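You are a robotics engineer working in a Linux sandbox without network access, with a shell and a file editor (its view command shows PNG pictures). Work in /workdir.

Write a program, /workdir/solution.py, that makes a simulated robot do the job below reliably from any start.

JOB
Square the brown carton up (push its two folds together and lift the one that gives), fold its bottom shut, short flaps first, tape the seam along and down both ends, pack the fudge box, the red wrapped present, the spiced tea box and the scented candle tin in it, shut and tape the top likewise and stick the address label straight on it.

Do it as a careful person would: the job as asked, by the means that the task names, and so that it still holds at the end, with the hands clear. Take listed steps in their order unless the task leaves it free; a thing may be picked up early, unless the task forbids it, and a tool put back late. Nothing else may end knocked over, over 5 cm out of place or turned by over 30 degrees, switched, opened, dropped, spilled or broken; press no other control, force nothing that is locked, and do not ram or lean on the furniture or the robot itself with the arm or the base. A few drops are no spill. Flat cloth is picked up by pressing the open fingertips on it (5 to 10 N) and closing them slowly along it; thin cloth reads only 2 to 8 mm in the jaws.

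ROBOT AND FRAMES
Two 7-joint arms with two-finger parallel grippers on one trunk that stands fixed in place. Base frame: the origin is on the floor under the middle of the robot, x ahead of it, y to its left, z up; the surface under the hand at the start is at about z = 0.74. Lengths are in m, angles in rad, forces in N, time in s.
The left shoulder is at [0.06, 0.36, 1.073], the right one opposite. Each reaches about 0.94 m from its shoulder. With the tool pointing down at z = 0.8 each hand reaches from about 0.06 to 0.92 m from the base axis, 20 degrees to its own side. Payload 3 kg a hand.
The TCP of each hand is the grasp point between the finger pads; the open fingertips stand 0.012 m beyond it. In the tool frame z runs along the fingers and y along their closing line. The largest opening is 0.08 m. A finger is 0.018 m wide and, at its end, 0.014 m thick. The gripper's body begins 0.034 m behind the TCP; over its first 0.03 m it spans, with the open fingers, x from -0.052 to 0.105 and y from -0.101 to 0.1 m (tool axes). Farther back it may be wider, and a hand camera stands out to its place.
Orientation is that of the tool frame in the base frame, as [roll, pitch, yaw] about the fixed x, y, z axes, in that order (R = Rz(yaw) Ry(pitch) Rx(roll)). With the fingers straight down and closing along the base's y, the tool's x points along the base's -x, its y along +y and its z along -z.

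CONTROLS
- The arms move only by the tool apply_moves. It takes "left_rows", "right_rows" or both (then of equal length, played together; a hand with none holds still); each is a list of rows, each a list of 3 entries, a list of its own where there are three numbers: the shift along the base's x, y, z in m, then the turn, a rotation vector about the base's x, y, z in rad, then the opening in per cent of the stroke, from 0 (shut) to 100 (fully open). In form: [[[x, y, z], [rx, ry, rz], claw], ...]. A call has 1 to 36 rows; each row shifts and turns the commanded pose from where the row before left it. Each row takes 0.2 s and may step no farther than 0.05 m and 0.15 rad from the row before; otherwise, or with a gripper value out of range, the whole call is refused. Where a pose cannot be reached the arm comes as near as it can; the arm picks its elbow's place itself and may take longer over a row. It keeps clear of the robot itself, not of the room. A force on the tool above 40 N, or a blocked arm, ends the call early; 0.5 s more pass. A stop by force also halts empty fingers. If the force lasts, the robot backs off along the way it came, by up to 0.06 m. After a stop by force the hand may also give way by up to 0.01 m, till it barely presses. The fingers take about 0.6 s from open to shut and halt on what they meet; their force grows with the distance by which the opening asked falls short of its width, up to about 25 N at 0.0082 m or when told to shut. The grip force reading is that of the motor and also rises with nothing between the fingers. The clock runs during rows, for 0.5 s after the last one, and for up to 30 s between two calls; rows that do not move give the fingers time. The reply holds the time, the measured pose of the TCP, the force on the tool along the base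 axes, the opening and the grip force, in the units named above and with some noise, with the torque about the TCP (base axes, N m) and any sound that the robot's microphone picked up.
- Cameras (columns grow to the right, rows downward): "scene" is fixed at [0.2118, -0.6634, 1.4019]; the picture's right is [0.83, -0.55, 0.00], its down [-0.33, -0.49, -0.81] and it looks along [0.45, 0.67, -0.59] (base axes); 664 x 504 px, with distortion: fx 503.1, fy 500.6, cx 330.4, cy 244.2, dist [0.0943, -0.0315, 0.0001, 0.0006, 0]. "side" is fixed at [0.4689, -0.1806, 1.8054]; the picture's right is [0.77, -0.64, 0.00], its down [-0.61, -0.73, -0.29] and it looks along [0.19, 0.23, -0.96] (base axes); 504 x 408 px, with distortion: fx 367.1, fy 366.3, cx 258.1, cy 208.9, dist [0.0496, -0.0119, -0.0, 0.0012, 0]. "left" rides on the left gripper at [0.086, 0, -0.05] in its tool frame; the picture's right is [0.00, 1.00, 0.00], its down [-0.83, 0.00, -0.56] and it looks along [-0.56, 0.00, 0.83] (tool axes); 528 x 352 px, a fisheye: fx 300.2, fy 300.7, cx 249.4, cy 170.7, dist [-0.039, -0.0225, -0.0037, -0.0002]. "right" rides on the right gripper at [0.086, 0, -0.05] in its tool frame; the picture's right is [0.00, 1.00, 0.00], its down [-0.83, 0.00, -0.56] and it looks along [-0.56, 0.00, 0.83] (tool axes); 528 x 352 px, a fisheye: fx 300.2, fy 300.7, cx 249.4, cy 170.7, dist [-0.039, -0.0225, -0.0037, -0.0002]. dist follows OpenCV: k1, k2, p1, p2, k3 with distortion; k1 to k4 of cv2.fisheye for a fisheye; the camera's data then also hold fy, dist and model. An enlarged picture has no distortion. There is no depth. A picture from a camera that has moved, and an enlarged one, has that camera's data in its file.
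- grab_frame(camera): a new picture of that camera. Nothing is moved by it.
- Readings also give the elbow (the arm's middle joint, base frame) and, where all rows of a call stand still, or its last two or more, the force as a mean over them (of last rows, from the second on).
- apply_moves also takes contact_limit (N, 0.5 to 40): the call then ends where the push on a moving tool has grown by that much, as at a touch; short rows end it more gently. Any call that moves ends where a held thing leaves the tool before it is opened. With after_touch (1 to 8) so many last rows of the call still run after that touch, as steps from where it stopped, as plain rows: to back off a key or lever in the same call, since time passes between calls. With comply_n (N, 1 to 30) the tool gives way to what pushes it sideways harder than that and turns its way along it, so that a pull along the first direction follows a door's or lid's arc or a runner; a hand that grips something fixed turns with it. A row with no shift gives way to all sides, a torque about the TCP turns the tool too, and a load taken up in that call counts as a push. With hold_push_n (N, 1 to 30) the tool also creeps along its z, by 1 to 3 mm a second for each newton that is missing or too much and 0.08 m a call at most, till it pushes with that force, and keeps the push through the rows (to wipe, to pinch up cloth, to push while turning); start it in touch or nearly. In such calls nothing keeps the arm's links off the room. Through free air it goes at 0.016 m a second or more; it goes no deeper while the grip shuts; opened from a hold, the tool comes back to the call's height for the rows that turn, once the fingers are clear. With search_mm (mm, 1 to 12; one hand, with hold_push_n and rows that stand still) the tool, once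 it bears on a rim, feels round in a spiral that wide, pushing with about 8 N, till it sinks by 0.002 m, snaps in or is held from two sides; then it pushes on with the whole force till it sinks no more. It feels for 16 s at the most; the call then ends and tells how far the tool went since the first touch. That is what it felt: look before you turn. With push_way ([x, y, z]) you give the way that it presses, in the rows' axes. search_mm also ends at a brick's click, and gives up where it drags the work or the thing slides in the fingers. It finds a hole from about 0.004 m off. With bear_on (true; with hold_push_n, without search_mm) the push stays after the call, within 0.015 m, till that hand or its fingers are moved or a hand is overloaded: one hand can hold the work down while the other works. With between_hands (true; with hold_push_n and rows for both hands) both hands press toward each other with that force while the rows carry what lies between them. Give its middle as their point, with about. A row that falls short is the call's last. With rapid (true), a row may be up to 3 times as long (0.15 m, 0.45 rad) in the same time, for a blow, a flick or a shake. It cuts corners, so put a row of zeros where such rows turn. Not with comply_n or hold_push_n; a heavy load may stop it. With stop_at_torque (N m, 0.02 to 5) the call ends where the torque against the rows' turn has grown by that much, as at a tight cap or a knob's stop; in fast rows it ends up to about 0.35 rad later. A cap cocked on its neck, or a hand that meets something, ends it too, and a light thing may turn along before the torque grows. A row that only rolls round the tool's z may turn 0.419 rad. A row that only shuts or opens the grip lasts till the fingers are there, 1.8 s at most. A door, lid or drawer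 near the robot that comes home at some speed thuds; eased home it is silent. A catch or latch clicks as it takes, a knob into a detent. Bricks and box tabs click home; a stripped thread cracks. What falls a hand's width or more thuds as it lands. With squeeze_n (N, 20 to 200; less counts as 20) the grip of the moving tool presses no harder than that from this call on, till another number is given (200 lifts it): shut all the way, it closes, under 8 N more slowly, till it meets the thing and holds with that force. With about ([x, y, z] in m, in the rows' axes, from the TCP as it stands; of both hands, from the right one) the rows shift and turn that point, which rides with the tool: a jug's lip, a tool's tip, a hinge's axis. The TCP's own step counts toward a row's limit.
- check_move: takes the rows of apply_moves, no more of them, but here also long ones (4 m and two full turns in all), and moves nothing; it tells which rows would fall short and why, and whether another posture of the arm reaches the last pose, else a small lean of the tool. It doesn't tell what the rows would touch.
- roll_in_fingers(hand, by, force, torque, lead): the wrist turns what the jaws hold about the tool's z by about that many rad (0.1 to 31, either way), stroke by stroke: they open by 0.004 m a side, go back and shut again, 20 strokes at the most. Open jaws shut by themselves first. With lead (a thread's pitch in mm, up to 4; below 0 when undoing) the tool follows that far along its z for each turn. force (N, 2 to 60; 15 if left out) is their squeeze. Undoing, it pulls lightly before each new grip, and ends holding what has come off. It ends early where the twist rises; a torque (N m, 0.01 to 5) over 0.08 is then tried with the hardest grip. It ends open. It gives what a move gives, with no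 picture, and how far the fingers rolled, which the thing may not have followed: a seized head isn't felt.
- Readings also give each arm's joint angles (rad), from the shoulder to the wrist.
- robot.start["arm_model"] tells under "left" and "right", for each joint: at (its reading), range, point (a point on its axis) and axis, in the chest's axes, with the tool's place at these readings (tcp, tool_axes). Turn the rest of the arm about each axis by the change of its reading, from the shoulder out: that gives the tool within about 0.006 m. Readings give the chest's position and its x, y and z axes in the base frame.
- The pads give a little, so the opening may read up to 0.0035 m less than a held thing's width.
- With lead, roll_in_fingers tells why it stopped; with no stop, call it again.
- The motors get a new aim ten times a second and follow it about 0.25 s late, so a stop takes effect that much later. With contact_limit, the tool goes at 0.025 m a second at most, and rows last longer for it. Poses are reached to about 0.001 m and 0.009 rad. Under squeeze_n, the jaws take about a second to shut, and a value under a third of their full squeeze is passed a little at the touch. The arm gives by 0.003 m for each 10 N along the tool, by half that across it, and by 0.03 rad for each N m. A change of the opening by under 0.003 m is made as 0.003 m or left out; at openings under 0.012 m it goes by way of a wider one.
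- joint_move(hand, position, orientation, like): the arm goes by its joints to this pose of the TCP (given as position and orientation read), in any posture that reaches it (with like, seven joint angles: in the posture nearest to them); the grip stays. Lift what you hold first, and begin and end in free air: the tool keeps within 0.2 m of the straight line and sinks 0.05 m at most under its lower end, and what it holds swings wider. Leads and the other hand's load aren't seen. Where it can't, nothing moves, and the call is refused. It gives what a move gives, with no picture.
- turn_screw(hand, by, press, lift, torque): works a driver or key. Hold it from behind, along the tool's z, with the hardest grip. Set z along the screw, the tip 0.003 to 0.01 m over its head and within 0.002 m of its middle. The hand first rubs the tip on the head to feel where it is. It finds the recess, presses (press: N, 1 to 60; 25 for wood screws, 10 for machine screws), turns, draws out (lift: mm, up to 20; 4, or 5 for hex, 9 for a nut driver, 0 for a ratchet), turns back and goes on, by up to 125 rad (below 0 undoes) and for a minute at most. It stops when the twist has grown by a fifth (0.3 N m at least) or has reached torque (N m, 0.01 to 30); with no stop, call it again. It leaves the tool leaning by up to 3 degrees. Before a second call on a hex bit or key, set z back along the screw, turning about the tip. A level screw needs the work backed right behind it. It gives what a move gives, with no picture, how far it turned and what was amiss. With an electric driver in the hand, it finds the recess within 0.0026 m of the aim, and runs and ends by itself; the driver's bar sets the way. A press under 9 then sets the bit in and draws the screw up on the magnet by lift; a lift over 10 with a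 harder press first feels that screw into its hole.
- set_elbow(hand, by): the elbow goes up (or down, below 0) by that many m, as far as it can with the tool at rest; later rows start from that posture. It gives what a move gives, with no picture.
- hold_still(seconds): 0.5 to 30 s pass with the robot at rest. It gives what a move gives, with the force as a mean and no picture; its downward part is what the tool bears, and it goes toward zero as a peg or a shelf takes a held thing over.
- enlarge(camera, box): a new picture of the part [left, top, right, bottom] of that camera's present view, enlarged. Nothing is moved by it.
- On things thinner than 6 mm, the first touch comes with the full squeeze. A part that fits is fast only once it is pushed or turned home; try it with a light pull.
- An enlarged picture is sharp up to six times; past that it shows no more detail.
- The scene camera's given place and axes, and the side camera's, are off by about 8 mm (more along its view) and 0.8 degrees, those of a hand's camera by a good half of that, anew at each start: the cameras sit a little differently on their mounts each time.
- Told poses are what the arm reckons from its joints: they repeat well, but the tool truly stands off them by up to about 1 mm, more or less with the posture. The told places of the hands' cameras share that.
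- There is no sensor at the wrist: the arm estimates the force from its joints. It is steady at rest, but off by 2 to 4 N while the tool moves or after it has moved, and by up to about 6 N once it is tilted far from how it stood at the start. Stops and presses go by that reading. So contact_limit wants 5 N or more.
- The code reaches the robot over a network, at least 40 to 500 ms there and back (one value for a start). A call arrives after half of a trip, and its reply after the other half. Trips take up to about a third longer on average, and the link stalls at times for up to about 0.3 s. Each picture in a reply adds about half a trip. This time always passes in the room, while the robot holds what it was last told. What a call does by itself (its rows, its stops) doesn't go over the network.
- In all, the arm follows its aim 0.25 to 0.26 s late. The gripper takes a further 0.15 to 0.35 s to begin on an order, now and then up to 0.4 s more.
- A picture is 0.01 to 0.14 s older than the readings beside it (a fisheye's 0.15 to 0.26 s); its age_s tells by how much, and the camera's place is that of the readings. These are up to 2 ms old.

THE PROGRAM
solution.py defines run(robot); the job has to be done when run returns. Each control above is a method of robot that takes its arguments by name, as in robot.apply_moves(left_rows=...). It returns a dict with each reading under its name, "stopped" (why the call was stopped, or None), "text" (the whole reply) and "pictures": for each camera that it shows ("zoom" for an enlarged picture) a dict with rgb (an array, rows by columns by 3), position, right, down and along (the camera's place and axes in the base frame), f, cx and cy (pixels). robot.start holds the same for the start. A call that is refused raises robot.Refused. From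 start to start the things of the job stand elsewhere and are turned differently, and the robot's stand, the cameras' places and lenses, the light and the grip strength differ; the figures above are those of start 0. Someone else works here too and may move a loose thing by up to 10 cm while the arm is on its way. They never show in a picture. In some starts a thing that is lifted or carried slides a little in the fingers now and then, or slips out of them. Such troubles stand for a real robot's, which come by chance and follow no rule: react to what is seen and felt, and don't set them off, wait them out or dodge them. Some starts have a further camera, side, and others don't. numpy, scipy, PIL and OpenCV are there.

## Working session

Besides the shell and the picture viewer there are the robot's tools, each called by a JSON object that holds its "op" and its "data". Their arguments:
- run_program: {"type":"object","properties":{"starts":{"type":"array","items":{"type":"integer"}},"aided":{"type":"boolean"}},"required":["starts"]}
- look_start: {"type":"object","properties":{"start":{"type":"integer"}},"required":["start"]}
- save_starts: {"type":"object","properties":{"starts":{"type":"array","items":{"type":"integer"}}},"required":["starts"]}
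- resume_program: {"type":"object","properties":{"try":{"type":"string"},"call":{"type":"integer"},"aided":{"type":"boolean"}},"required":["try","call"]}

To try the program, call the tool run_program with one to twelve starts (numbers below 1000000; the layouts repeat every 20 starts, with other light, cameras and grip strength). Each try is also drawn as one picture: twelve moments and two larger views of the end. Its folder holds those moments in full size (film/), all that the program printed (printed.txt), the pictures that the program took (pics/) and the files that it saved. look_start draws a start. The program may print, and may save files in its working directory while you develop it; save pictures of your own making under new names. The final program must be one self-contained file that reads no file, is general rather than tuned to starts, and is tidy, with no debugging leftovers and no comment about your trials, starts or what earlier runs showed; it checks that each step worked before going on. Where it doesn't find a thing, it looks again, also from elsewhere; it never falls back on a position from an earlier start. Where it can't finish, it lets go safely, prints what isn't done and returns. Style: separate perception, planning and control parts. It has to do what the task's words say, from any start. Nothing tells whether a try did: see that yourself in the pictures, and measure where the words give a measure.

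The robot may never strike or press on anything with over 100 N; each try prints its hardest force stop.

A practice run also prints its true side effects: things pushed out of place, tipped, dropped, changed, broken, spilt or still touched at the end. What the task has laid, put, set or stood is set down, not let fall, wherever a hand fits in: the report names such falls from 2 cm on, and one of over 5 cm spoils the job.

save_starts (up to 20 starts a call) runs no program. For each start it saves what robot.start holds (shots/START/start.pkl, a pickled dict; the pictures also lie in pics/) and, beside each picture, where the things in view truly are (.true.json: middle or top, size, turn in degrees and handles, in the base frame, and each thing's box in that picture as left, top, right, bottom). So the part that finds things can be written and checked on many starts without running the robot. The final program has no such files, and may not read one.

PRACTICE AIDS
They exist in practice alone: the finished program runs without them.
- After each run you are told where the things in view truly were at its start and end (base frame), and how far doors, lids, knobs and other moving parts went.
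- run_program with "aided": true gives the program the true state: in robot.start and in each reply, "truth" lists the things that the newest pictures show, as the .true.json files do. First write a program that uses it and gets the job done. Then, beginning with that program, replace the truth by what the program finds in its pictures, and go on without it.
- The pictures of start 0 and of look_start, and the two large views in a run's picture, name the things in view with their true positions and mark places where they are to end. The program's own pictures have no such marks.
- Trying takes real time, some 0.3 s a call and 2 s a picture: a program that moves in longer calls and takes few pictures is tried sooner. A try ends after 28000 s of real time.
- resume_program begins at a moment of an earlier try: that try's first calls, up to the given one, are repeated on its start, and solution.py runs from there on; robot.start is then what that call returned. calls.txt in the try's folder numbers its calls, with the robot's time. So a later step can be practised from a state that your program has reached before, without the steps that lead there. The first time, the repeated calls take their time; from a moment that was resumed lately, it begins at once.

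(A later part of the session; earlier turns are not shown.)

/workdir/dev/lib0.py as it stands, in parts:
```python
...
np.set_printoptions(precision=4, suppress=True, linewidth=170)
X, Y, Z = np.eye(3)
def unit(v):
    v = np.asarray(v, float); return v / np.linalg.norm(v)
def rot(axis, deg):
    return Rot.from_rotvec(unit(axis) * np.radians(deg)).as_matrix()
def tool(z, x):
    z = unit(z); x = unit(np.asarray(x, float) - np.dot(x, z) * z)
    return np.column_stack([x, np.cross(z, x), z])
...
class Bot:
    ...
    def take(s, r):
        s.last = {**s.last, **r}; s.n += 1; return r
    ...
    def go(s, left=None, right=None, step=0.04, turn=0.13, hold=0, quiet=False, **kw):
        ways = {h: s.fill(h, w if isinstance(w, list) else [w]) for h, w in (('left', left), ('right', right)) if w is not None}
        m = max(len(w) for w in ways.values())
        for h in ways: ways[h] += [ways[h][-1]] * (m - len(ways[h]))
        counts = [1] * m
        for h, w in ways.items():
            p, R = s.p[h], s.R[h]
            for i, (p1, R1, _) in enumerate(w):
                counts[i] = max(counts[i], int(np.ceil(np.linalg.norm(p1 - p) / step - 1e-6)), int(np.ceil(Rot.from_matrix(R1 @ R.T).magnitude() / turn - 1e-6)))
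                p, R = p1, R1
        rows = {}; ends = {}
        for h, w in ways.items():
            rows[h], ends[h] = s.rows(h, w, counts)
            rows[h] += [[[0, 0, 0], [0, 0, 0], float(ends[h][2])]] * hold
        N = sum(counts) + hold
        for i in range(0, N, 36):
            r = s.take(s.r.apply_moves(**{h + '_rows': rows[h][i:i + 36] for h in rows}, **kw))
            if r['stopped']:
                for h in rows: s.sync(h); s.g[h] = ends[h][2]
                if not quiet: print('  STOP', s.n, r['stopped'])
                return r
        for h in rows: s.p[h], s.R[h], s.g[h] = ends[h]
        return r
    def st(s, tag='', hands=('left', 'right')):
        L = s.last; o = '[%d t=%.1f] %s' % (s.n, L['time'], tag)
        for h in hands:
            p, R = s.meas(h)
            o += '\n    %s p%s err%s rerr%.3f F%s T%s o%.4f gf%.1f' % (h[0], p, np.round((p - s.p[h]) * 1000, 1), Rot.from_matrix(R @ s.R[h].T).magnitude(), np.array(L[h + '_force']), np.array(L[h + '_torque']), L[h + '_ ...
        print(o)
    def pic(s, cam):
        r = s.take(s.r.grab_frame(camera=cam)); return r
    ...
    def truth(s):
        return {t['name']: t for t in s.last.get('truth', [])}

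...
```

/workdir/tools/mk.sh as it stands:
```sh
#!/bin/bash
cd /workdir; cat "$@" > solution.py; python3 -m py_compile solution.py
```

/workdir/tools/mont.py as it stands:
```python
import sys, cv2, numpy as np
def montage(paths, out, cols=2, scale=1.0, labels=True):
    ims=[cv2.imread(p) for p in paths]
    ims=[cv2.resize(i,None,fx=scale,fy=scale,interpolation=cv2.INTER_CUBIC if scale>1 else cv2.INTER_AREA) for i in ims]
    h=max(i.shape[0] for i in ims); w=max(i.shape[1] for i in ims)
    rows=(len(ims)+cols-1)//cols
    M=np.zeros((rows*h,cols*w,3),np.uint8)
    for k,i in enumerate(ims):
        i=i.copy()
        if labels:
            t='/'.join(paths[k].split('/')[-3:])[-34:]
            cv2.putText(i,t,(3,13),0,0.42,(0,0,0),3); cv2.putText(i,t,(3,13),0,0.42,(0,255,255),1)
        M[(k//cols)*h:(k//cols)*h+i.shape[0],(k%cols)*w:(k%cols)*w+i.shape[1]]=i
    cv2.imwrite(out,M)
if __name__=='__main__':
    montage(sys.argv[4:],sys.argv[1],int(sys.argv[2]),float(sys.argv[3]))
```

{"op": "run_program", "data": {"starts": [9], "aided": true}}

```text
start 9: the program ran to its end; ended at 14 s after 11 calls; force stops 0; side effects: none; picture: runs/003_start9/film.png
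truly, at the start (base frame, m): brown carton middle [0.624, -0.055, 0.742], turned -90.0 degrees; fudge box middle [0.627, 0.199, 0.761], turned -2.0 degrees; brown carton inside top [0.579, -0.055, 0.818], turned -90.0 degrees; red wrapped present middle [0.529, 0.293, 0.763], turned 0.0 degrees; spiced tea box middle [0.629, 0.291, 0.765], turned 3.0 degrees; scented candle tin middle [0.529, 0.199, 0.764], turned -90.0 degrees; address label middle [0.753, 0.21, 0.815], turned -90.0 degrees; brown carton back wall middle [0.624, -0.205, 0.751], turned to 178.0 degrees (shut 90.0, open 0.0); brown carton back top flap middle [0.713, -0.205, 0.751], turned to 0.0 degrees (shut 90.0, open 0.0); brown carton right wall middle [0.624, -0.24, 0.744], turned to 2.0 degrees (shut 90.0, open 0.0); brown carton right top flap middle [0.709, -0.24, 0.744], turned to -0.0 degrees (shut 90.0, open 0.0); plywood mat middle [0.579, 0.245, 0.743], turned -90.0 degrees; brown carton back bottom flap middle [0.535, -0.205, 0.751], turned to 0.0 degrees (shut 90.0, open 0.0); brown carton right bottom flap middle [0.539, -0.24, 0.744], turned to -0.0 degrees (shut 90.0, open 0.0); brown carton front top flap middle [0.713, -0.055, 0.742], turned to 0.0 degrees (shut 90.0, open 0.0); brown carton left wall middle [0.624, -0.02, 0.748], turned to 2.0 degrees (shut 90.0, open 0.0)
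truly, at the end (base frame, m): brown carton middle [0.624, -0.055, 0.742], turned -90.0 degrees; fudge box middle [0.627, 0.199, 0.761], turned -2.0 degrees; brown carton inside top [0.579, -0.055, 0.818], turned -90.0 degrees; red wrapped present middle [0.529, 0.293, 0.763], turned 0.0 degrees; spiced tea box middle [0.629, 0.291, 0.765], turned 3.0 degrees; scented candle tin middle [0.529, 0.199, 0.764], turned -90.0 degrees; address label middle [0.753, 0.21, 0.815], turned -90.0 degrees; brown carton right top flap middle [0.709, -0.24, 0.744], turned to -0.0 degrees (shut 90.0, open 0.0); brown carton back top flap middle [0.713, -0.205, 0.751], turned to 0.0 degrees (shut 90.0, open 0.0); brown carton right wall middle [0.624, -0.24, 0.744], turned to 2.0 degrees (shut 90.0, open 0.0); brown carton back wall middle [0.624, -0.205, 0.751], turned to 178.0 degrees (shut 90.0, open 0.0); red tape gun middle [0.649, -0.42, 0.769], turned 10.0 degrees; plywood mat middle [0.579, 0.245, 0.743], turned -90.0 degrees; brown carton front top flap middle [0.713, -0.055, 0.742], turned to 0.0 degrees (shut 90.0, open 0.0); label feeder middle [0.779, 0.21, 0.777], turned -90.0 degrees; brown carton right bottom flap middle [0.539, -0.24, 0.744], turned to -0.0 degrees (shut 90.0, open 0.0)
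truly, parts that move: brown carton back wall turns from 90 (shut) to 0 (open) degrees: 178 at the start, 178 to 178 on the way, 178 at the end; brown carton back top flap turns from 90 (shut) to 0 (open) degrees: 0 at the start, 0 to 0 on the way, 0 at the end; brown carton right wall turns from 90 (shut) to 0 (open) degrees: 2 at the start, 2 to 2 on the way, 2 at the end; brown carton right top flap turns from 90 (shut) to 0 (open) degrees: -0 at the start, -0 to -0 on the way, -0 at the end; brown carton back bottom flap turns from 90 (shut) to 0 (open) degrees: 0 at the start, 0 to 0 on the way, 0 at the end; brown carton right bottom flap turns from 90 (shut) to 0 (open) degrees: -0 at the start, -0 to -0 on the way, -0 at the end; brown carton front top flap turns from 90 (shut) to 0 (open) degrees: 0 at the start, 0 to 0 on the way, 0 at the end; brown carton left wall turns from 90 (shut) to 0 (open) degrees: 2 at the start, 2 to 2 on the way, 2 at the end
 0.765], 'size': [0.066, 0.046, 0.038], 'yaw': 3.0, 'tilt': 0, 'foot_top_z': [0.746, 0.784]}, {'name': 'scented candle tin', 'centre': [0.529, 0.199, 0.764], 'size': [0.052, 0.052, 0.037], 'yaw': -90.0, 'tilt': 0, 'foot_top_z': [0.746, 0.783]}, {'name': 'address label', 'centre': [0.753, 0.21, 0.815], 'size': [0.076, 0.114, 0.0], 'yaw': -90.0, 'tilt': 0, 'foot_top_z': [0.814, 0.816]}, {'name': 'red tape gun', 'centre': [0.649, -0.42, 0.769], 'size': [0.307, 0.125, 0.058], 'yaw': 10.0, 'tilt': 0, 'foot_top_z': [0.74, 0.798], 'handles': [[0.56, -0.453, 0.769]]}, {'name': 'brown carton right top flap', 'centre': [0.709, -0.24, 0.744], 'handles': [[0.739, -0.24, 0.744]], 'moves': 'turns', 'axis': [0.0, -1.0, 0.03], 'pivot': [0.671, -0.24, 0.744], 'now': -0.0, 'shut_open': [90.0, 0.0]}, {'name': 'plywood mat', 'centre':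 [0.579, 0.245, 0.743], 'size': [0.18, 0.19, 0.006], 'yaw': -90.0, 'tilt': 0, 'foot_top_z': [0.74, 0.746]}, {'name': 'red christmas t-shirt', 'centre': [0.875, -0.606, 0.782], 'corners': [[0.758, -0.637, 0.753], [0.803, -0.686, 0.765], [0.962, -0.639, 0.752], [0.969, -0.536, 0.746]], 'top_z': 0.873, 'own_corners': [[0.868, -0.534, 0.746], [0.886, -0.604, 0.745], [0.775, -0.649, 0.745], [0.955, -0.553, 0.745]], 'lies_open': 0.18, 'neck': [0.86, -0.664, 0.751]}, {'name': 'brown carton back top flap', 'centre': [0.713, -0.205, 0.751], 'handles': [[0.743, -0.205, 0.751]], 'moves': 'turns', 'axis': [0.0, 1.0, 0.0], 'pivot': [0.675, -0.205, 0.751], 'now': 0.0, 'shut_open': [90.0, 0.0]}, {'name': 'label feeder', 'centre': [0.779, 0.21, 0.777], 'size': [0.12, 0.118, 0.075], 'yaw': -90.0, 'tilt': 0, 'foot_top_z': [0.74, 0.815]}, {'name': 'washing tray', 'centre': [0.864, -0.602, 0.751], 'size': [0.3, 0.17, 0.022], 'yaw': -180.0, 'tilt': 0, 'foot_top_z': [0.74, 0.762]}, {'name': 'brown carton right wall', 'centre': [0.624, -0.24, 0.744], 'moves': 'turns', 'axis': [-1.0, 0.0, 0.0], 'pivot': [0.624, -0.165, 0.743], 'now': 2.0, 'shut_open': [90.0, 0.0]}, {'name': 'brown carton back wall', 'centre': [0.624, -0.205, 0.751], 'moves': 'turns', 'axis': [-1.0, 0.0, 0.0], 'pivot': [0.624, -0.315, 0.749], 'now': 178.0, 'shut_open': [90.0, 0.0]}], 'pictures': {}}
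[7 t=11.6] 
    l p[0.6195 0.1997 0.9493] err[-0.5 -0.3 -0.7] rerr0.004 F[ 0.8 -0.1  0.8] T[-0.24  0.16  0.01] o0.0800 gf0.0
    r p[ 0.7499 -0.2505  0.8594] err[-0.1 -0.5 -0.6] rerr0.002 F[ 4.2 -4.8  1.4] T[ 0.38  0.23 -0.24] o0.0800 gf0.1
[0.848, 1.1, -0.752, 1.3, -0.169, 1.225, 1.981]
['Refused', 'start']
```

```bash
cd /workdir; d=$(ls -d runs/* | tail -1); cat $d/printed.txt | cut -c1-600; ls $d/pics; cat $d/calls.txt
```

```text
1.3957104682922363 dict_keys(['stopped', 'text', 'time', 'left_position', 'left_orientation', 'left_force', 'left_torque', 'left_opening', 'left_grip_force', 'left_joint angles', 'left_elbow', 'right_position', 'right_orientation', 'right_force', 'right_torque', 'right_opening', 'right_grip_force', 'right_joint angles', 'right_elbow', "left joints allow a turn about the tool's z of", "right joints allow a turn about the tool's z of", 'chest position', 'chest axes', 'truth', 'pictures']) time: 2.2
left_position: [0.6198, 0.2001, 0.9492]
left_orientation: [3.14, -0.007, -3.14]
left_force: [-0.7, -0.1, 0.0]
left_torque: [-0.25, -0.08, 0.0]
left_opening: 0.08
left_grip_force: 0.1
left_joint angles: [0.154, 0.255, 0.129, 2.07, -0.044, 0.827, 0.309]
left_elbow: [0.215, 0.3249, 1.358]
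right_position: [0.6202, -0.4207, 0.9499]
right_orientation: [3.14, 0.0, -3.139]
right_force: [-0.8, 1.1, 1.7]
right_torque: [-0.11, -0.16, 0.05]
right_opening: 0.08
right_grip_force: 0.1
right_joint angles: [-0.042, 0.201, -0.068, 2.147, 0.023, 0.796, -0.126]
right_elbow: [0.203, -0.3721, 1.366]
left joints allow a turn about the tool's z of: [4.538, -1.745]
right joints allow a turn about the tool's z of: [2.269, -3.665]
chest position: [-0.0001, 0.0002, 1.0728]
chest axes: [[1.0, -0.0001, 0.0001], [0.0001, 1.0, -0.0002], [-0.0001, 0.0002, 1.0]] dict_keys([])
[1 t=2.2] 
    l p[0.6198 0.2001 0.9492] err[-0.2  0.1 -0.8] rerr0.007 F[-0.7 -0.1  0. ] T[-0.25 -0.08  0.  ] o0.0800 gf0.1
    r p[ 0.6202 -0.4207  0.9499] err[ 0.2 -0.7 -0.1] rerr0.003 F[-0.8  1.1  1.7] T[-0.11 -0.16  0.05] o0.0800 gf0.1
0.8566431999206543 dict_keys(['stopped', 'text', 'taken', 'truth', 'pictures']) taken
[4 t=5.8] 
    l p[0.6198 0.2001 0.9494] err[-0.2  0.1 -0.6] rerr0.004 F[ 0.2  0.  -0.8] T[-0.23  0.04 -0.03] o0.0800 gf0.1
    r p[ 0.7896 -0.4004  0.8587] err[-0.4 -0.4 -1.3] rerr0.003 F[-3.1 -1.2  2. ] T[ 0.19 -0.25 -0.04] o0.0800 gf0.1
{'stopped': None, 'text': 'right hand would fall short: row 1 (row 1: the arm is stretched; short by 0.224 m and 0.0 rad; no clear posture reaches the last pose from here)', 'right hand would fall short': 'row 1 (row 1: the arm is stretched; short by 0.224 m and 0.0 rad; no clear posture reaches the last pose from here)', 'truth': [{'name': 'brown carton', 'centre': [0.624, -0.055, 0.742], 'size': [0.22, 0.101, 0.004], 'yaw': -90.0, 'tilt': 0, 'foot_top_z': [0.74, 0.743]}, {'name': 'fudge box', 'centre': [0.627, 0.199, 0.761], 'size': [0.075, 0.044, 0.03], 'yaw': -2.0, 'tilt': 0, 'foot_top_z':
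[7 t=11.6] 
    l p[0.6195 0.1997 0.9493] err[-0.5 -0.3 -0.7] rerr0.004 F[ 0.8 -0.1  0.8] T[-0.24  0.16  0.01] o0.0800 gf0.0
    r p[ 0.7499 -0.2505  0.8594] err[-0.1 -0.5 -0.6] rerr0.002 F[ 4.2 -4.8  1.4] T[ 0.38  0.23 -0.24] o0.0800 gf0.1
[0.848, 1.1, -0.752, 1.3, -0.169, 1.225, 1.981]
['Refused', 'start']
000_left.json
000_left.png
000_right.json
000_right.png
000_scene.json
000_scene.png
000_side.json
000_side.png
002_right.json
002_right.png
003_left.json
003_left.png
006_right.json
006_right.png
007_zoom.json
007_zoom.png
011_right.json
011_right.png
012_zoom.json
012_zoom.png
013_scene.json
013_scene.png
1 2.2 s apply_moves
2 2.7 s grab_frame
3 3.5 s grab_frame
4 5.8 s apply_moves
5 6.3 s grab_frame
6 7.0 s enlarge
7 7.7 s check_move
8 11.6 s apply_moves
9 12.2 s grab_frame
10 12.9 s enlarge
11 13.7 s grab_frame
```

```bash
cd /workdir; python3 tools/mont.py view/a.png 3 1.1 runs/003_start9/pics/0{02_right,03_left,06_right,07_zoom,11_right,12_zoom}.png
```

```text
(no output)
```

View /workdir/view/a.png

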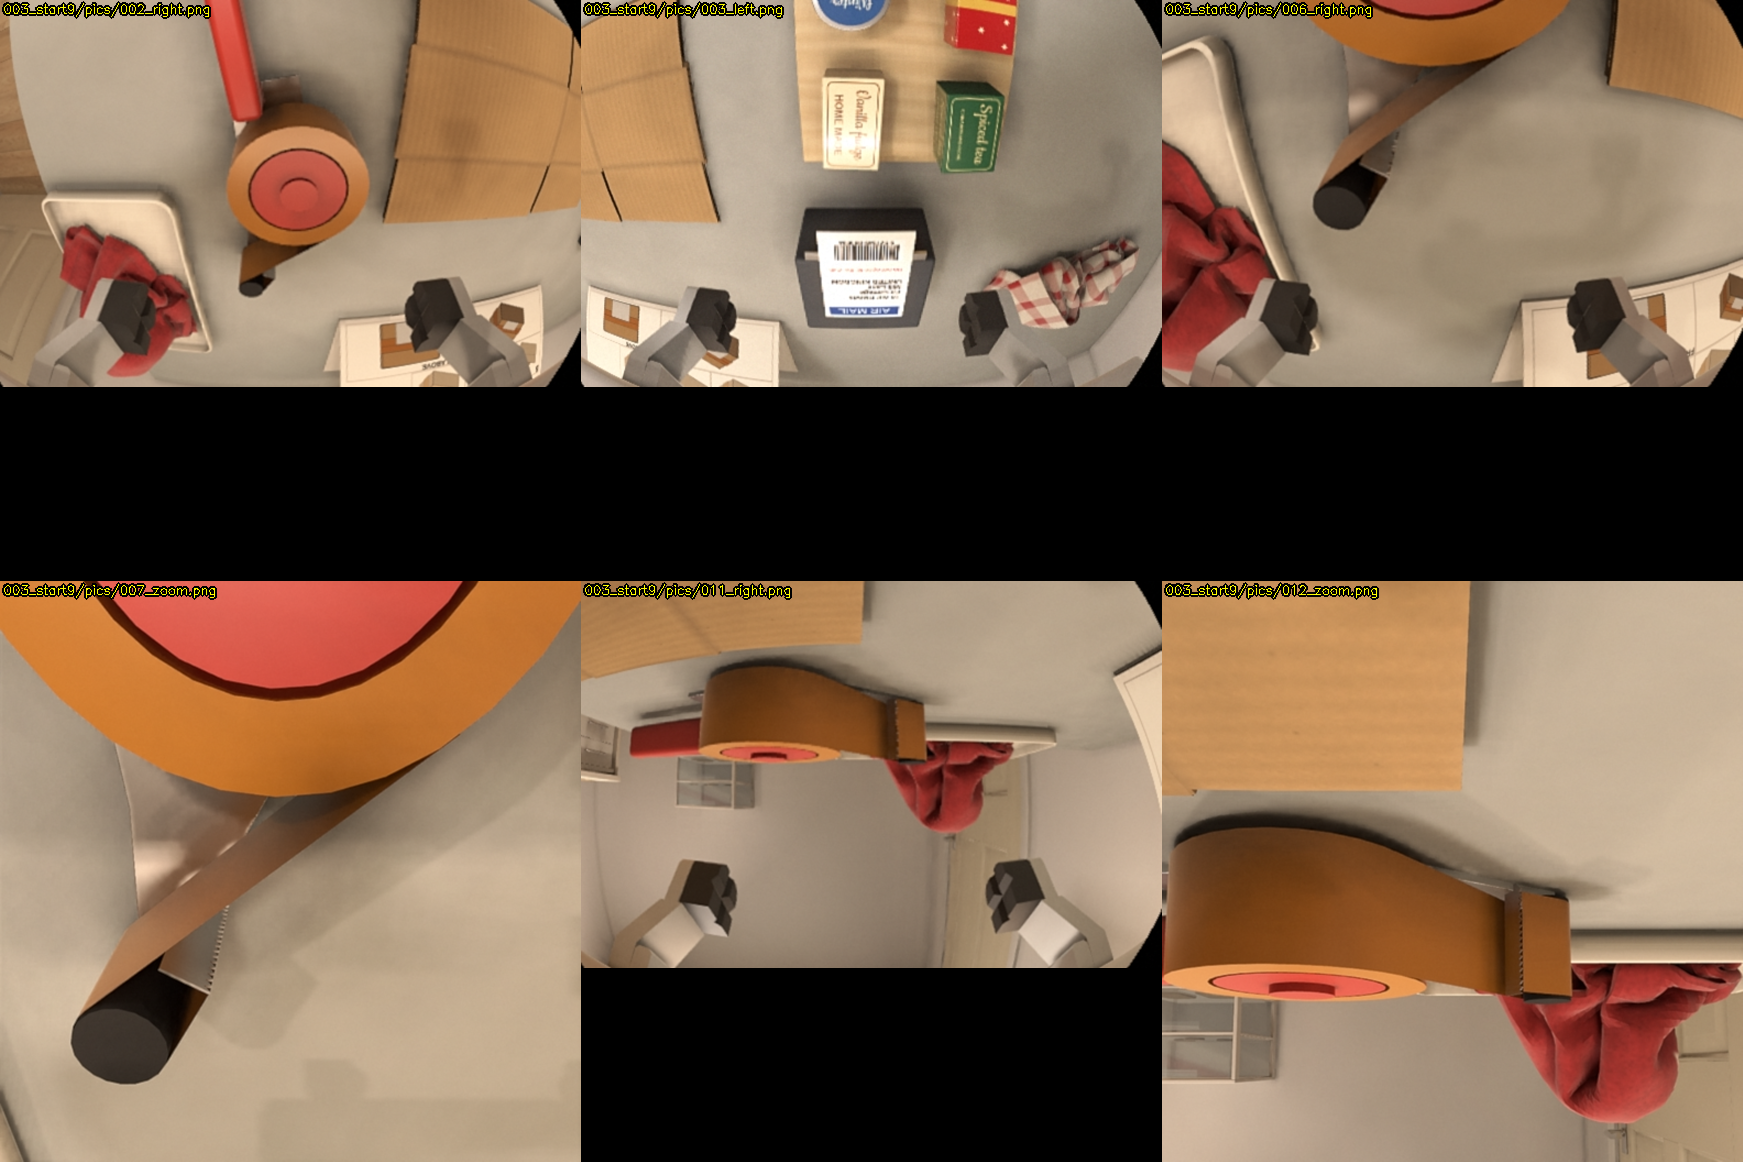

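```bash
cd /workdir; cat >> dev/lib0.py <<'EOF'

def carton_state(b):
    T = b.truth(); o = []
    c = T.get('brown carton')
    if c: o.append('C%s yaw%s tilt%s' % (c['centre'], c['yaw'], c['tilt']))
    for n, t in T.items():
        if n.startswith('brown carton ') and 'now' in t:
            o.append('%s=%.0f' % (''.join(w[0] for w in n.split()[2:-1]) + ('W' if n.endswith('wall') else ''), t['now']))
    print('    ' + ' '.join(o[:1] + sorted(o[1:])))
EOF
cat > dev/e2.py <<'EOF'
def run(robot):
    b = Bot(robot)
    R = tool(-Z, Y)
    x=0.624; yl=0.055+0.002+0.009; z0=0.7535
    b.go(left=([x,yl+0.004,0.82],R,60), right=([x,-0.315-0.002-0.009-0.006,0.84],R,60))
    b.go(left=([x,yl+0.004,z0],), right=([x,-0.315-0.002-0.009-0.006,z0],), step=0.02, hold=2)
    b.st('down'); b.pic('scene'); carton_state(b)
    b.go(left=([x,yl,z0],), right=([x,-0.315-0.002-0.009,z0],), step=0.002, hold=2)
    b.st('touch'); carton_state(b)
    def fold(th):
        t=np.radians(th); return np.array([x,-0.165-0.15*np.cos(t)-0.002-0.009, max(z0,0.743+0.15*np.sin(t)-0.003)])
    for th in (6,10,15,20,30,40,50):
        b.go(right=(fold(th)+[0,0.002,0],),step=0.01,hold=2); b.st('th %d'%th); carton_state(b)
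    b.pic('scene')
    for th in (60,70,80,90):
        b.go(right=(fold(th),),left=([x,yl+max(0,0.032-0.009-0.046/np.tan(np.radians(th))),z0],),step=0.01,hold=2); b.st('th %d'%th); carton_state(b)
    b.pic('scene'); b.pic('left')
    b.go(right=(fold(90)+[0,-0.12,0.0],),step=0.01,hold=2); b.st('release'); carton_state(b)
    b.pic('scene')
    b.take(robot.hold_still(seconds=5)); carton_state(b)
EOF
tools/mk.sh dev/lib0.py dev/e2.py; cat > tools/last.sh <<'EOF'
#!/bin/bash
cd /workdir; ls -dt runs/* | head -${1:-1} | tail -1
EOF
chmod +x tools/last.sh
```

```text
(no output)
```

{"op": "run_program", "data": {"starts": [9], "aided": true}}

```text
start 9: the program ran to its end; ended at 43 s after 21 calls; force stops 0; side effects: none; picture: runs/004_start9/film.png
truly, at the start (base frame, m): brown carton middle [0.624, -0.055, 0.742], turned -90.0 degrees; fudge box middle [0.627, 0.199, 0.761], turned -2.0 degrees; brown carton inside top [0.579, -0.055, 0.818], turned -90.0 degrees; red wrapped present middle [0.529, 0.293, 0.763], turned 0.0 degrees; spiced tea box middle [0.629, 0.291, 0.765], turned 3.0 degrees; scented candle tin middle [0.529, 0.199, 0.764], turned -90.0 degrees; address label middle [0.753, 0.21, 0.815], turned -90.0 degrees; brown carton back wall middle [0.624, -0.205, 0.751], turned to 178.0 degrees (shut 90.0, open 0.0); brown carton back top flap middle [0.713, -0.205, 0.751], turned to 0.0 degrees (shut 90.0, open 0.0); brown carton right wall middle [0.624, -0.24, 0.744], turned to 2.0 degrees (shut 90.0, open 0.0); brown carton right top flap middle [0.709, -0.24, 0.744], turned to -0.0 degrees (shut 90.0, open 0.0); plywood mat middle [0.579, 0.245, 0.743], turned -90.0 degrees; brown carton back bottom flap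 middle [0.535, -0.205, 0.751], turned to 0.0 degrees (shut 90.0, open 0.0); brown carton right bottom flap middle [0.539, -0.24, 0.744], turned to -0.0 degrees (shut 90.0, open 0.0); brown carton front top flap middle [0.713, -0.055, 0.742], turned to 0.0 degrees (shut 90.0, open 0.0); brown carton left wall middle [0.624, -0.02, 0.748], turned to 2.0 degrees (shut 90.0, open 0.0)
truly, at the end (base frame, m): brown carton middle [0.624, -0.054, 0.742], turned -90.0 degrees; fudge box middle [0.627, 0.199, 0.761], turned -2.0 degrees; brown carton inside top [0.579, -0.054, 0.818], turned -90.0 degrees; red wrapped present middle [0.529, 0.293, 0.763], turned 0.0 degrees; spiced tea box middle [0.629, 0.291, 0.765], turned 3.0 degrees; scented candle tin middle [0.529, 0.199, 0.764], turned -90.0 degrees; address label middle [0.753, 0.21, 0.815], turned -90.0 degrees; brown carton left wall middle [0.624, -0.019, 0.748], turned to 2.0 degrees (shut 90.0, open 0.0); brown carton left top flap middle [0.709, -0.018, 0.748], turned to 0.0 degrees (shut 90.0, open 0.0); brown carton left bottom flap middle [0.539, -0.019, 0.748], turned to 0.0 degrees (shut 90.0, open 0.0); brown carton right wall middle [0.624, -0.239, 0.744], turned to 2.0 degrees (shut 90.0, open 0.0); plywood mat middle [0.579, 0.245, 0.743], turned -90.0 degrees; brown carton back wall middle [0.624, -0.204, 0.751], turned to 178.0 degrees (shut 90.0, open 0.0); brown carton front top flap middle [0.713, -0.054, 0.742], turned to 0.0 degrees (shut 90.0, open 0.0); brown carton front bottom flap middle [0.535, -0.054, 0.742], turned to 0.0 degrees (shut 90.0, open 0.0); red tape gun middle [0.649, -0.42, 0.769], turned 10.0 degrees
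truly, parts that move: brown carton back wall turns from 90 (shut) to 0 (open) degrees: 178 at the start, 178 to 178 on the way, 178 at the end; brown carton back top flap turns from 90 (shut) to 0 (open) degrees: 0 at the start, 0 to 0 on the way, 0 at the end; brown carton right wall turns from 90 (shut) to 0 (open) degrees: 2 at the start, 2 to 2 on the way, 2 at the end; brown carton right top flap turns from 90 (shut) to 0 (open) degrees: -0 at the start, -0 to -0 on the way, -0 at the end; brown carton back bottom flap turns from 90 (shut) to 0 (open) degrees: 0 at the start, 0 to 0 on the way, 0 at the end; brown carton right bottom flap turns from 90 (shut) to 0 (open) degrees: -0 at the start, -0 to -0 on the way, -0 at the end; brown carton front top flap turns from 90 (shut) to 0 (open) degrees: 0 at the start, 0 to 0 on the way, 0 at the end; brown carton left wall turns from 90 (shut) to 0 (open) degrees: 2 at the start, 2 to 2 on the way, 2 at the end
624, -0.054, 0.742] yaw-90.0 tilt0 bW=178 bb=0 fb=0 ft=0 lW=2 lb=0 lt=0 rb=-0
[10 t=19.5] th 40
    l p[0.6238 0.0662 0.7533] err[-0.2  0.2 -0.2] rerr0.004 F[-0.6 -0.5 -0.6] T[ 0.1  -0.09  0.01] o0.0480 gf0.0
    r p[ 0.6232 -0.2895  0.8359] err[-0.8 -0.6 -0.5] rerr0.003 F[-1.7 -0.1  1. ] T[-0.04 -0.16 -0.08] o0.0480 gf0.0
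    C[0.624, -0.054, 0.742] yaw-90.0 tilt0 bW=178 bb=0 fb=0 ft=0 lW=2 lb=0 lt=0 rb=-0
[11 t=21.6] th 50
    l p[0.6238 0.0662 0.7533] err[-0.2  0.2 -0.2] rerr0.004 F[-0.6 -0.4 -0.7] T[ 0.09 -0.1   0.01] o0.0480 gf0.1
    r p[ 0.6233 -0.2709  0.8546] err[-0.7 -0.5 -0.3] rerr0.003 F[-2.1 -1.5  2.2] T[ 0.17 -0.2  -0.04] o0.0480 gf0.0
    C[0.624, -0.054, 0.742] yaw-90.0 tilt0 bW=178 bb=0 bt=0 fb=0 ft=0 lW=2 lb=0 lt=0 rb=-0
[13 t=24.4] th 60
    l p[0.6239 0.0663 0.7533] err[-0.1  0.3 -0.2] rerr0.004 F[-0.6 -0.4 -0.7] T[ 0.08 -0.09  0.01] o0.0480 gf0.2
    r p[ 0.6235 -0.2509  0.869 ] err[-0.5  0.1 -0.9] rerr0.005 F[ 0.  -2.5  0.1] T[ 0.29 -0.05 -0.07] o0.0480 gf0.0
    C[0.624, -0.054, 0.742] yaw-90.0 tilt0 bW=178 fb=0 ft=0 lW=2 lb=0 lt=0 rW=2 rb=-0 rt=-0
[14 t=26.4] th 70
    l p[0.624  0.072  0.7535] err[ 0.  -0.3  0. ] rerr0.004 F[-1.2 -2.  -0.3] T[ 0.2  -0.15  0.05] o0.0480 gf0.1
    r p[ 0.6233 -0.228   0.8805] err[-0.7 -0.7 -0.5] rerr0.004 F[-1.7 -0.4  0.6] T[ 0.1  -0.2  -0.09] o0.0480 gf0.1
    C[0.624, -0.054, 0.742] yaw-90.0 tilt0 bW=178 bb=0 bt=0 fb=0 ft=0 lW=2 lb=0 lt=0 rW=2
[15 t=28.4] th 80
    l p[0.6239 0.0803 0.7529] err[-0.1 -0.6 -0.6] rerr0.004 F[-0.4 -2.6 -0.9] T[ 0.21 -0.15 -0.01] o0.0480 gf0.0
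    r p[ 0.6235 -0.2026  0.887 ] err[-0.5 -0.6 -0.7] rerr0.004 F[-1.3 -0.2  0. ] T[ 0.04 -0.16 -0.06] o0.0480 gf0.0
    C[0.624, -0.054, 0.742] yaw-90.0 tilt0 bW=178 bb=0 bt=0 fb=0 ft=0 lW=2 lb=0 lt=0 rW=2
[16 t=30.4] th 90
    l p[0.6234 0.0887 0.7529] err[-0.6 -0.3 -0.6] rerr0.004 F[ 0.7 -2.4 -0.8] T[0.31 0.04 0.03] o0.0480 gf0.1
    r p[ 0.6234 -0.1762  0.8896] err[-0.6 -0.2 -0.4] rerr0.004 F[-1.1 -2.9  0. ] T[ 0.38 -0.17  0.07] o0.0480 gf0.1
    C[0.624, -0.054, 0.742] yaw-90.0 tilt0 bW=178 bb=0 bt=0 ft=0 lW=2 lb=0 lt=0 rW=2
[19 t=35.7] release
    l p[0.6237 0.0891 0.7532] err[-0.3  0.1 -0.3] rerr0.004 F[-1.3 -2.6 -0.2] T[ 0.31 -0.19  0.  ] o0.0480 gf0.1
    r p[ 0.623  -0.2968  0.89  ] err[-1.  -0.8  0. ] rerr0.004 F[-1.2  1.1  2.3] T[ 0.04 -0.09  0.03] o0.0480 gf0.0
    C[0.624, -0.054, 0.742] yaw-90.0 tilt0 bW=178 fb=0 ft=0 lW=2 lb=0 lt=0 rW=2
    C[0.624, -0.054, 0.742] yaw-90.0 tilt0 bW=178 fb=0 ft=0 lW=2 lb=0 lt=0 rW=2
```

```bash
cd /workdir; d=$(tools/last.sh); cat $d/printed.txt | cut -c1-200; python3 tools/mont.py view/a.png 3 0.9 $(ls $d/pics/*.png | grep -v /000_)
```

```text
[2 t=5.8] down
    l p[0.624  0.07   0.7532] err[ 0.   0.  -0.3] rerr0.004 F[-0.6 -1.2 -1. ] T[ 0.12 -0.15 -0.04] o0.0480 gf0.1
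    r p[ 0.6236 -0.3324  0.7524] err[-0.4 -0.4 -1.1] rerr0.003 F[-2.7 -2.9  2.6] T[ 0.34 -0.22  0.02] o0.0480 gf0.1
    C[0.624, -0.055, 0.742] yaw-90.0 tilt0 bW=178 bb=0 fb=0 ft=0 lW=2 lb=0 lt=0 rb=-0
[4 t=8.5] touch
    l p[0.6239 0.0662 0.7533] err[-0.1  0.2 -0.2] rerr0.004 F[-0.6 -0.2 -0.4] T[ 0.06 -0.1   0.01] o0.0480 gf0.0
    r p[ 0.6231 -0.3266  0.7526] err[-0.9 -0.6 -0.9] rerr0.003 F[-1.  -1.6  2.2] T[ 0.18 -0.27  0.05] o0.0480 gf0.1
    C[0.624, -0.055, 0.742] yaw-90.0 tilt0 bW=178 bb=0 fb=0 ft=0 lW=2 lb=0 lt=0 rb=-0
[5 t=10.1] th 6
    l p[0.6238 0.0662 0.7533] err[-0.2  0.2 -0.2] rerr0.004 F[-0.6 -0.3 -0.5] T[ 0.07 -0.11  0.01] o0.0480 gf0.0
    r p[ 0.6232 -0.3234  0.7552] err[-0.8 -0.2 -0.5] rerr0.003 F[-1.3 -2.3  0.7] T[ 0.28 -0.2  -0.07] o0.0480 gf0.1
    C[0.624, -0.055, 0.742] yaw-90.0 tilt0 bW=178 bb=0 bt=0 ft=0 lW=2 lb=0 lt=0 rb=-0
[6 t=11.9] th 10
    l p[0.6238 0.0662 0.7533] err[-0.2  0.2 -0.2] rerr0.004 F[-0.6 -0.3 -0.5] T[ 0.08 -0.11  0.01] o0.0480 gf0.2
    r p[ 0.6236 -0.3224  0.7656] err[-0.4 -0.7 -0.4] rerr0.003 F[-1.6 -1.   0.2] T[ 0.23 -0.16 -0.02] o0.0480 gf0.0
    C[0.624, -0.054, 0.742] yaw-90.0 tilt0 bW=178 bb=0 fb=0 ft=0 lW=2 lb=0 lt=0 rb=-0
[7 t=13.7] th 15
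    l p[0.6238 0.0663 0.7533] err[-0.2  0.3 -0.2] rerr0.004 F[-0.7 -0.3 -0.5] T[ 0.07 -0.13  0.02] o0.0480 gf0.0
    r p[ 0.6235 -0.3198  0.7785] err[-0.5 -0.9 -0.3] rerr0.004 F[-0.5  0.  -0.6] T[-0.02 -0.09 -0.03] o0.0480 gf0.0
    C[0.624, -0.054, 0.742] yaw-90.0 tilt0 bW=178 bb=0 bt=0 ft=0 lW=2 lb=0 lt=0 rb=-0
[8 t=15.5] th 20
    l p[0.6238 0.0662 0.7532] err[-0.2  0.2 -0.3] rerr0.004 F[-0.6 -0.3 -0.5] T[ 0.08 -0.11  0.01] o0.0480 gf0.1
    r p[ 0.6235 -0.3153  0.7905] err[-0.5 -0.3 -0.8] rerr0.004 F[-3.  -1.   1.1] T[ 0.06 -0.26 -0.11] o0.0480 gf0.0
    C[0.624, -0.054, 0.742] yaw-90.0 tilt0 bW=178 bb=0 bt=0 ft=0 lW=2 lb=0 lt=0 rb=-0
[9 t=17.5] th 30
    l p[0.6238 0.0663 0.7533] err[-0.2  0.3 -0.2] rerr0.004 F[-0.6 -0.4 -0.4] T[ 0.08 -0.11  0.01] o0.0480 gf0.2
    r p[ 0.6233 -0.3048  0.8149] err[-0.7 -0.9 -0.1] rerr0.004 F[ 0.3  0.6 -0.2] T[-0.05 -0.07 -0.09] o0.0480 gf0.0
    C[0.624, -0.054, 0.742] yaw-90.0 tilt0 bW=178 bb=0 fb=0 ft=0 lW=2 lb=0 lt=0 rb=-0
[10 t=19.5] th 40
    l p[0.6238 0.0662 0.7533] err[-0.2  0.2 -0.2] rerr0.004 F[-0.6 -0.5 -0.6] T[ 0.1  -0.09  0.01] o0.0480 gf0.0
    r p[ 0.6232 -0.2895  0.8359] err[-0.8 -0.6 -0.5] rerr0.003 F[-1.7 -0.1  1. ] T[-0.04 -0.16 -0.08] o0.0480 gf0.0
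    C[0.624, -0.054, 0.742] yaw-90.0 tilt0 bW=178 bb=0 fb=0 ft=0 lW=2 lb=0 lt=0 rb=-0
[11 t=21.6] th 50
    l p[0.6238 0.0662 0.7533] err[-0.2  0.2 -0.2] rerr0.004 F[-0.6 -0.4 -0.7] T[ 0.09 -0.1   0.01] o0.0480 gf0.1
    r p[ 0.6233 -0.2709  0.8546] err[-0.7 -0.5 -0.3] rerr0.003 F[-2.1 -1.5  2.2] T[ 0.17 -0.2  -0.04] o0.0480 gf0.0
    C[0.624, -0.054, 0.742] yaw-90.0 tilt0 bW=178 bb=0 bt=0 fb=0 ft=0 lW=2 lb=0 lt=0 rb=-0
[13 t=24.4] th 60
    l p[0.6239 0.0663 0.7533] err[-0.1  0.3 -0.2] rerr0.004 F[-0.6 -0.4 -0.7] T[ 0.08 -0.09  0.01] o0.0480 gf0.2
    r p[ 0.6235 -0.2509  0.869 ] err[-0.5  0.1 -0.9] rerr0.005 F[ 0.  -2.5  0.1] T[ 0.29 -0.05 -0.07] o0.0480 gf0.0
    C[0.624, -0.054, 0.742] yaw-90.0 tilt0 bW=178 fb=0 ft=0 lW=2 lb=0 lt=0 rW=2 rb=-0 rt=-0
[14 t=26.4] th 70
    l p[0.624  0.072  0.7535] err[ 0.  -0.3  0. ] rerr0.004 F[-1.2 -2.  -0.3] T[ 0.2  -0.15  0.05] o0.0480 gf0.1
    r p[ 0.6233 -0.228   0.8805] err[-0.7 -0.7 -0.5] rerr0.004 F[-1.7 -0.4  0.6] T[ 0.1  -0.2  -0.09] o0.0480 gf0.1
    C[0.624, -0.054, 0.742] yaw-90.0 tilt0 bW=178 bb=0 bt=0 fb=0 ft=0 lW=2 lb=0 lt=0 rW=2
[15 t=28.4] th 80
    l p[0.6239 0.0803 0.7529] err[-0.1 -0.6 -0.6] rerr0.004 F[-0.4 -2.6 -0.9] T[ 0.21 -0.15 -0.01] o0.0480 gf0.0
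    r p[ 0.6235 -0.2026  0.887 ] err[-0.5 -0.6 -0.7] rerr0.004 F[-1.3 -0.2  0. ] T[ 0.04 -0.16 -0.06] o0.0480 gf0.0
    C[0.624, -0.054, 0.742] yaw-90.0 tilt0 bW=178 bb=0 bt=0 fb=0 ft=0 lW=2 lb=0 lt=0 rW=2
[16 t=30.4] th 90
    l p[0.6234 0.0887 0.7529] err[-0.6 -0.3 -0.6] rerr0.004 F[ 0.7 -2.4 -0.8] T[0.31 0.04 0.03] o0.0480 gf0.1
    r p[ 0.6234 -0.1762  0.8896] err[-0.6 -0.2 -0.4] rerr0.004 F[-1.1 -2.9  0. ] T[ 0.38 -0.17  0.07] o0.0480 gf0.1
    C[0.624, -0.054, 0.742] yaw-90.0 tilt0 bW=178 bb=0 bt=0 ft=0 lW=2 lb=0 lt=0 rW=2
[19 t=35.7] release
    l p[0.6237 0.0891 0.7532] err[-0.3  0.1 -0.3] rerr0.004 F[-1.3 -2.6 -0.2] T[ 0.31 -0.19  0.  ] o0.0480 gf0.1
    r p[ 0.623  -0.2968  0.89  ] err[-1.  -0.8  0. ] rerr0.004 F[-1.2  1.1  2.3] T[ 0.04 -0.09  0.03] o0.0480 gf0.0
    C[0.624, -0.054, 0.742] yaw-90.0 tilt0 bW=178 fb=0 ft=0 lW=2 lb=0 lt=0 rW=2
    C[0.624, -0.054, 0.742] yaw-90.0 tilt0 bW=178 fb=0 ft=0 lW=2 lb=0 lt=0 rW=2
```

View /workdir/view/a.png

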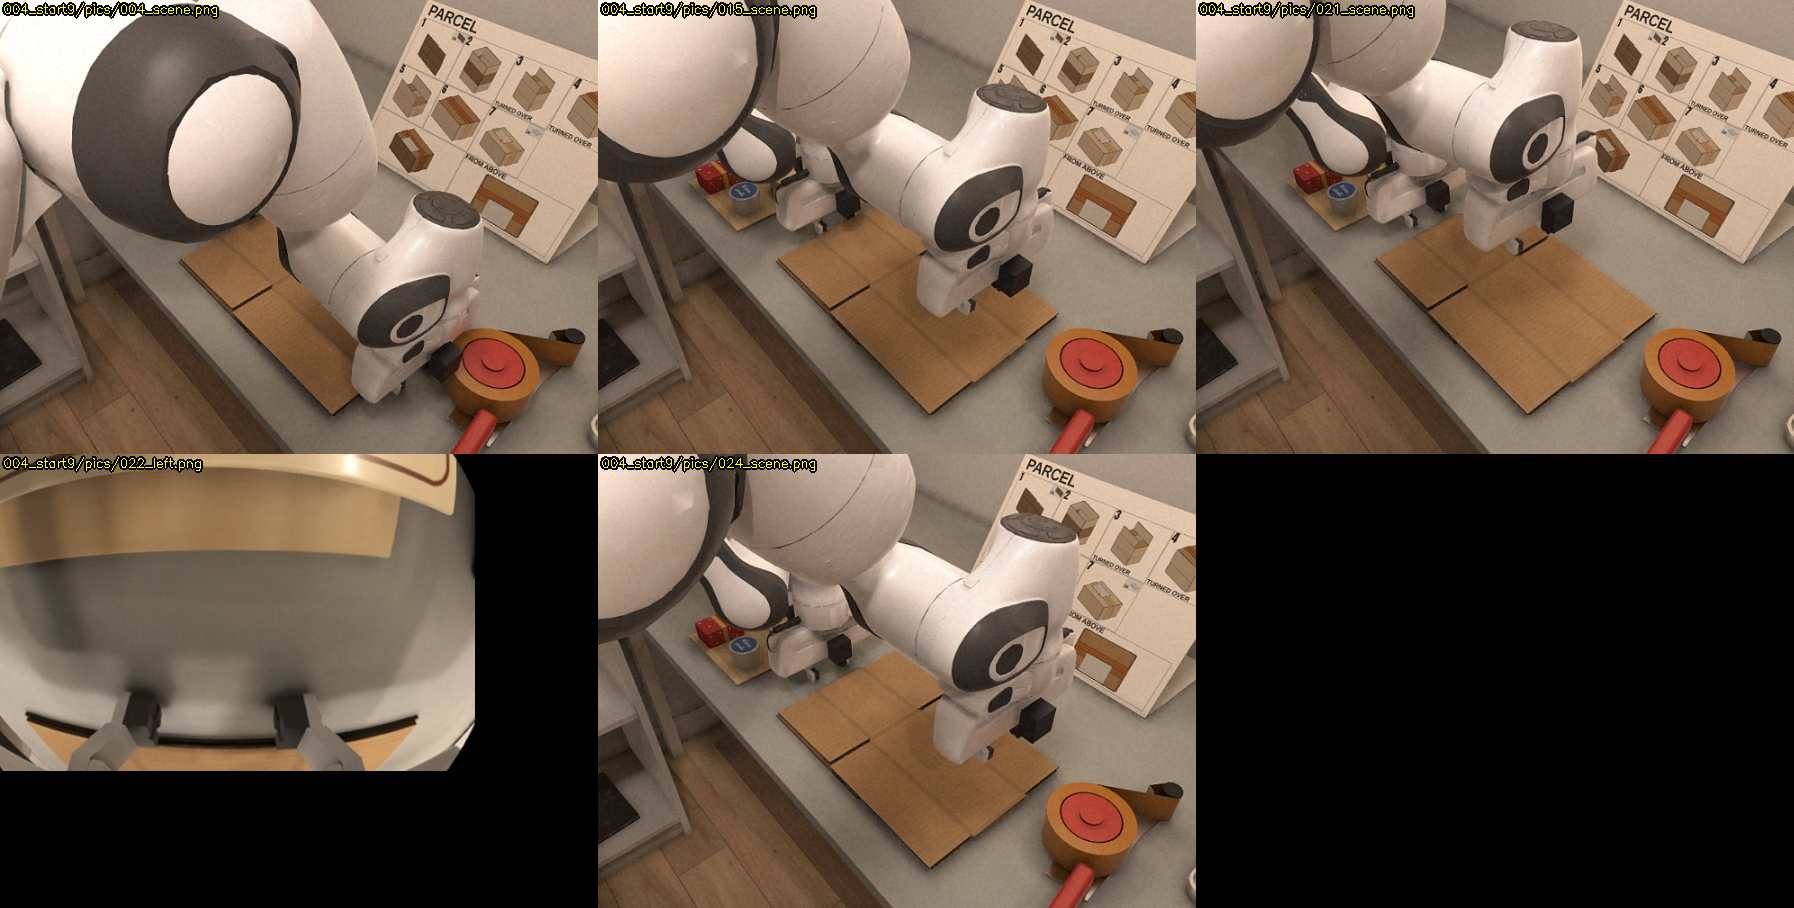

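```bash
cd /workdir; python3 - <<'EOF'
s=open('dev/lib0.py').read()
s=s.replace("X, Y, Z = np.eye(3)","""X, Y, Z = np.eye(3)
_LOG = open('log.txt', 'w')
def log(*a):
    print(*a, file=_LOG, flush=True)""")
s=s.replace("print('  STOP'","log('  STOP'").replace("        print(o)","        log(o)").replace("    print('    ' +","    log('    ' +")
s=s.replace("""'\\n    %s p%s err%s rerr%.3f F%s T%s o%.4f gf%.1f'""","""'\\n    %s p%s e%s re%.3f F%s T%s o%.4f g%.0f'""")
open('dev/lib0.py','w').write(s)
EOF
cat > dev/e2.py <<'EOF'
def run(robot):
    b = Bot(robot)
    R = tool(-Z, Y)
    x=0.624; yl=0.055+0.002+0.009; z0=0.7535
    b.go(left=([x,yl,0.82],R,60), right=([x,-0.315-0.002-0.009-0.003,0.84],R,60))
    b.go(left=([x,yl,z0],), right=([x,-0.315-0.002-0.009-0.003,z0],), step=0.02)
    b.go(right=([x,-0.30,z0],), step=0.002, contact_limit=8)
    b.st('touch'); carton_state(b); b.pic('left'); b.pic('right')
    y0=b.p['right'][1]
    def fold(th):
        t=np.radians(th); return np.array([x,y0+0.15-0.15*np.cos(t), max(z0,z0+0.15*np.sin(t)-0.005)])
    for th in (6,10,15,20,30,40,50):
        b.go(right=(fold(th)+[0,0.001,0],),step=0.01); b.st('th %d'%th, ['right']); carton_state(b)
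    b.pic('scene')
    for th in (60,70,80,90):
        b.go(right=(fold(th),),left=([x,yl+max(0,0.032-0.009-0.046/np.tan(np.radians(th))),z0],),step=0.01); b.st('th %d'%th); carton_state(b)
    b.pic('scene'); b.pic('left')
    b.go(right=(fold(90)+[0,-0.12,0.0],),step=0.01,hold=2); b.st('release'); carton_state(b)
    b.pic('scene')
    b.take(robot.hold_still(seconds=3)); carton_state(b)
EOF
tools/mk.sh dev/lib0.py dev/e2.py; cat > tools/show.sh <<'EOF'
#!/bin/bash
# show.sh [cols] [scale] : log and pictures of the newest run
cd /workdir; d=$(tools/last.sh); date; echo $d; cat $(find $d -name log.txt) | cut -c1-220
p=$(ls $d/pics/*.png | grep -v /000_); [ -n "$p" ] && python3 tools/mont.py view/a.png ${1:-3} ${2:-0.8} $p
EOF
chmod +x tools/show.sh
```

```text
(no output)
```

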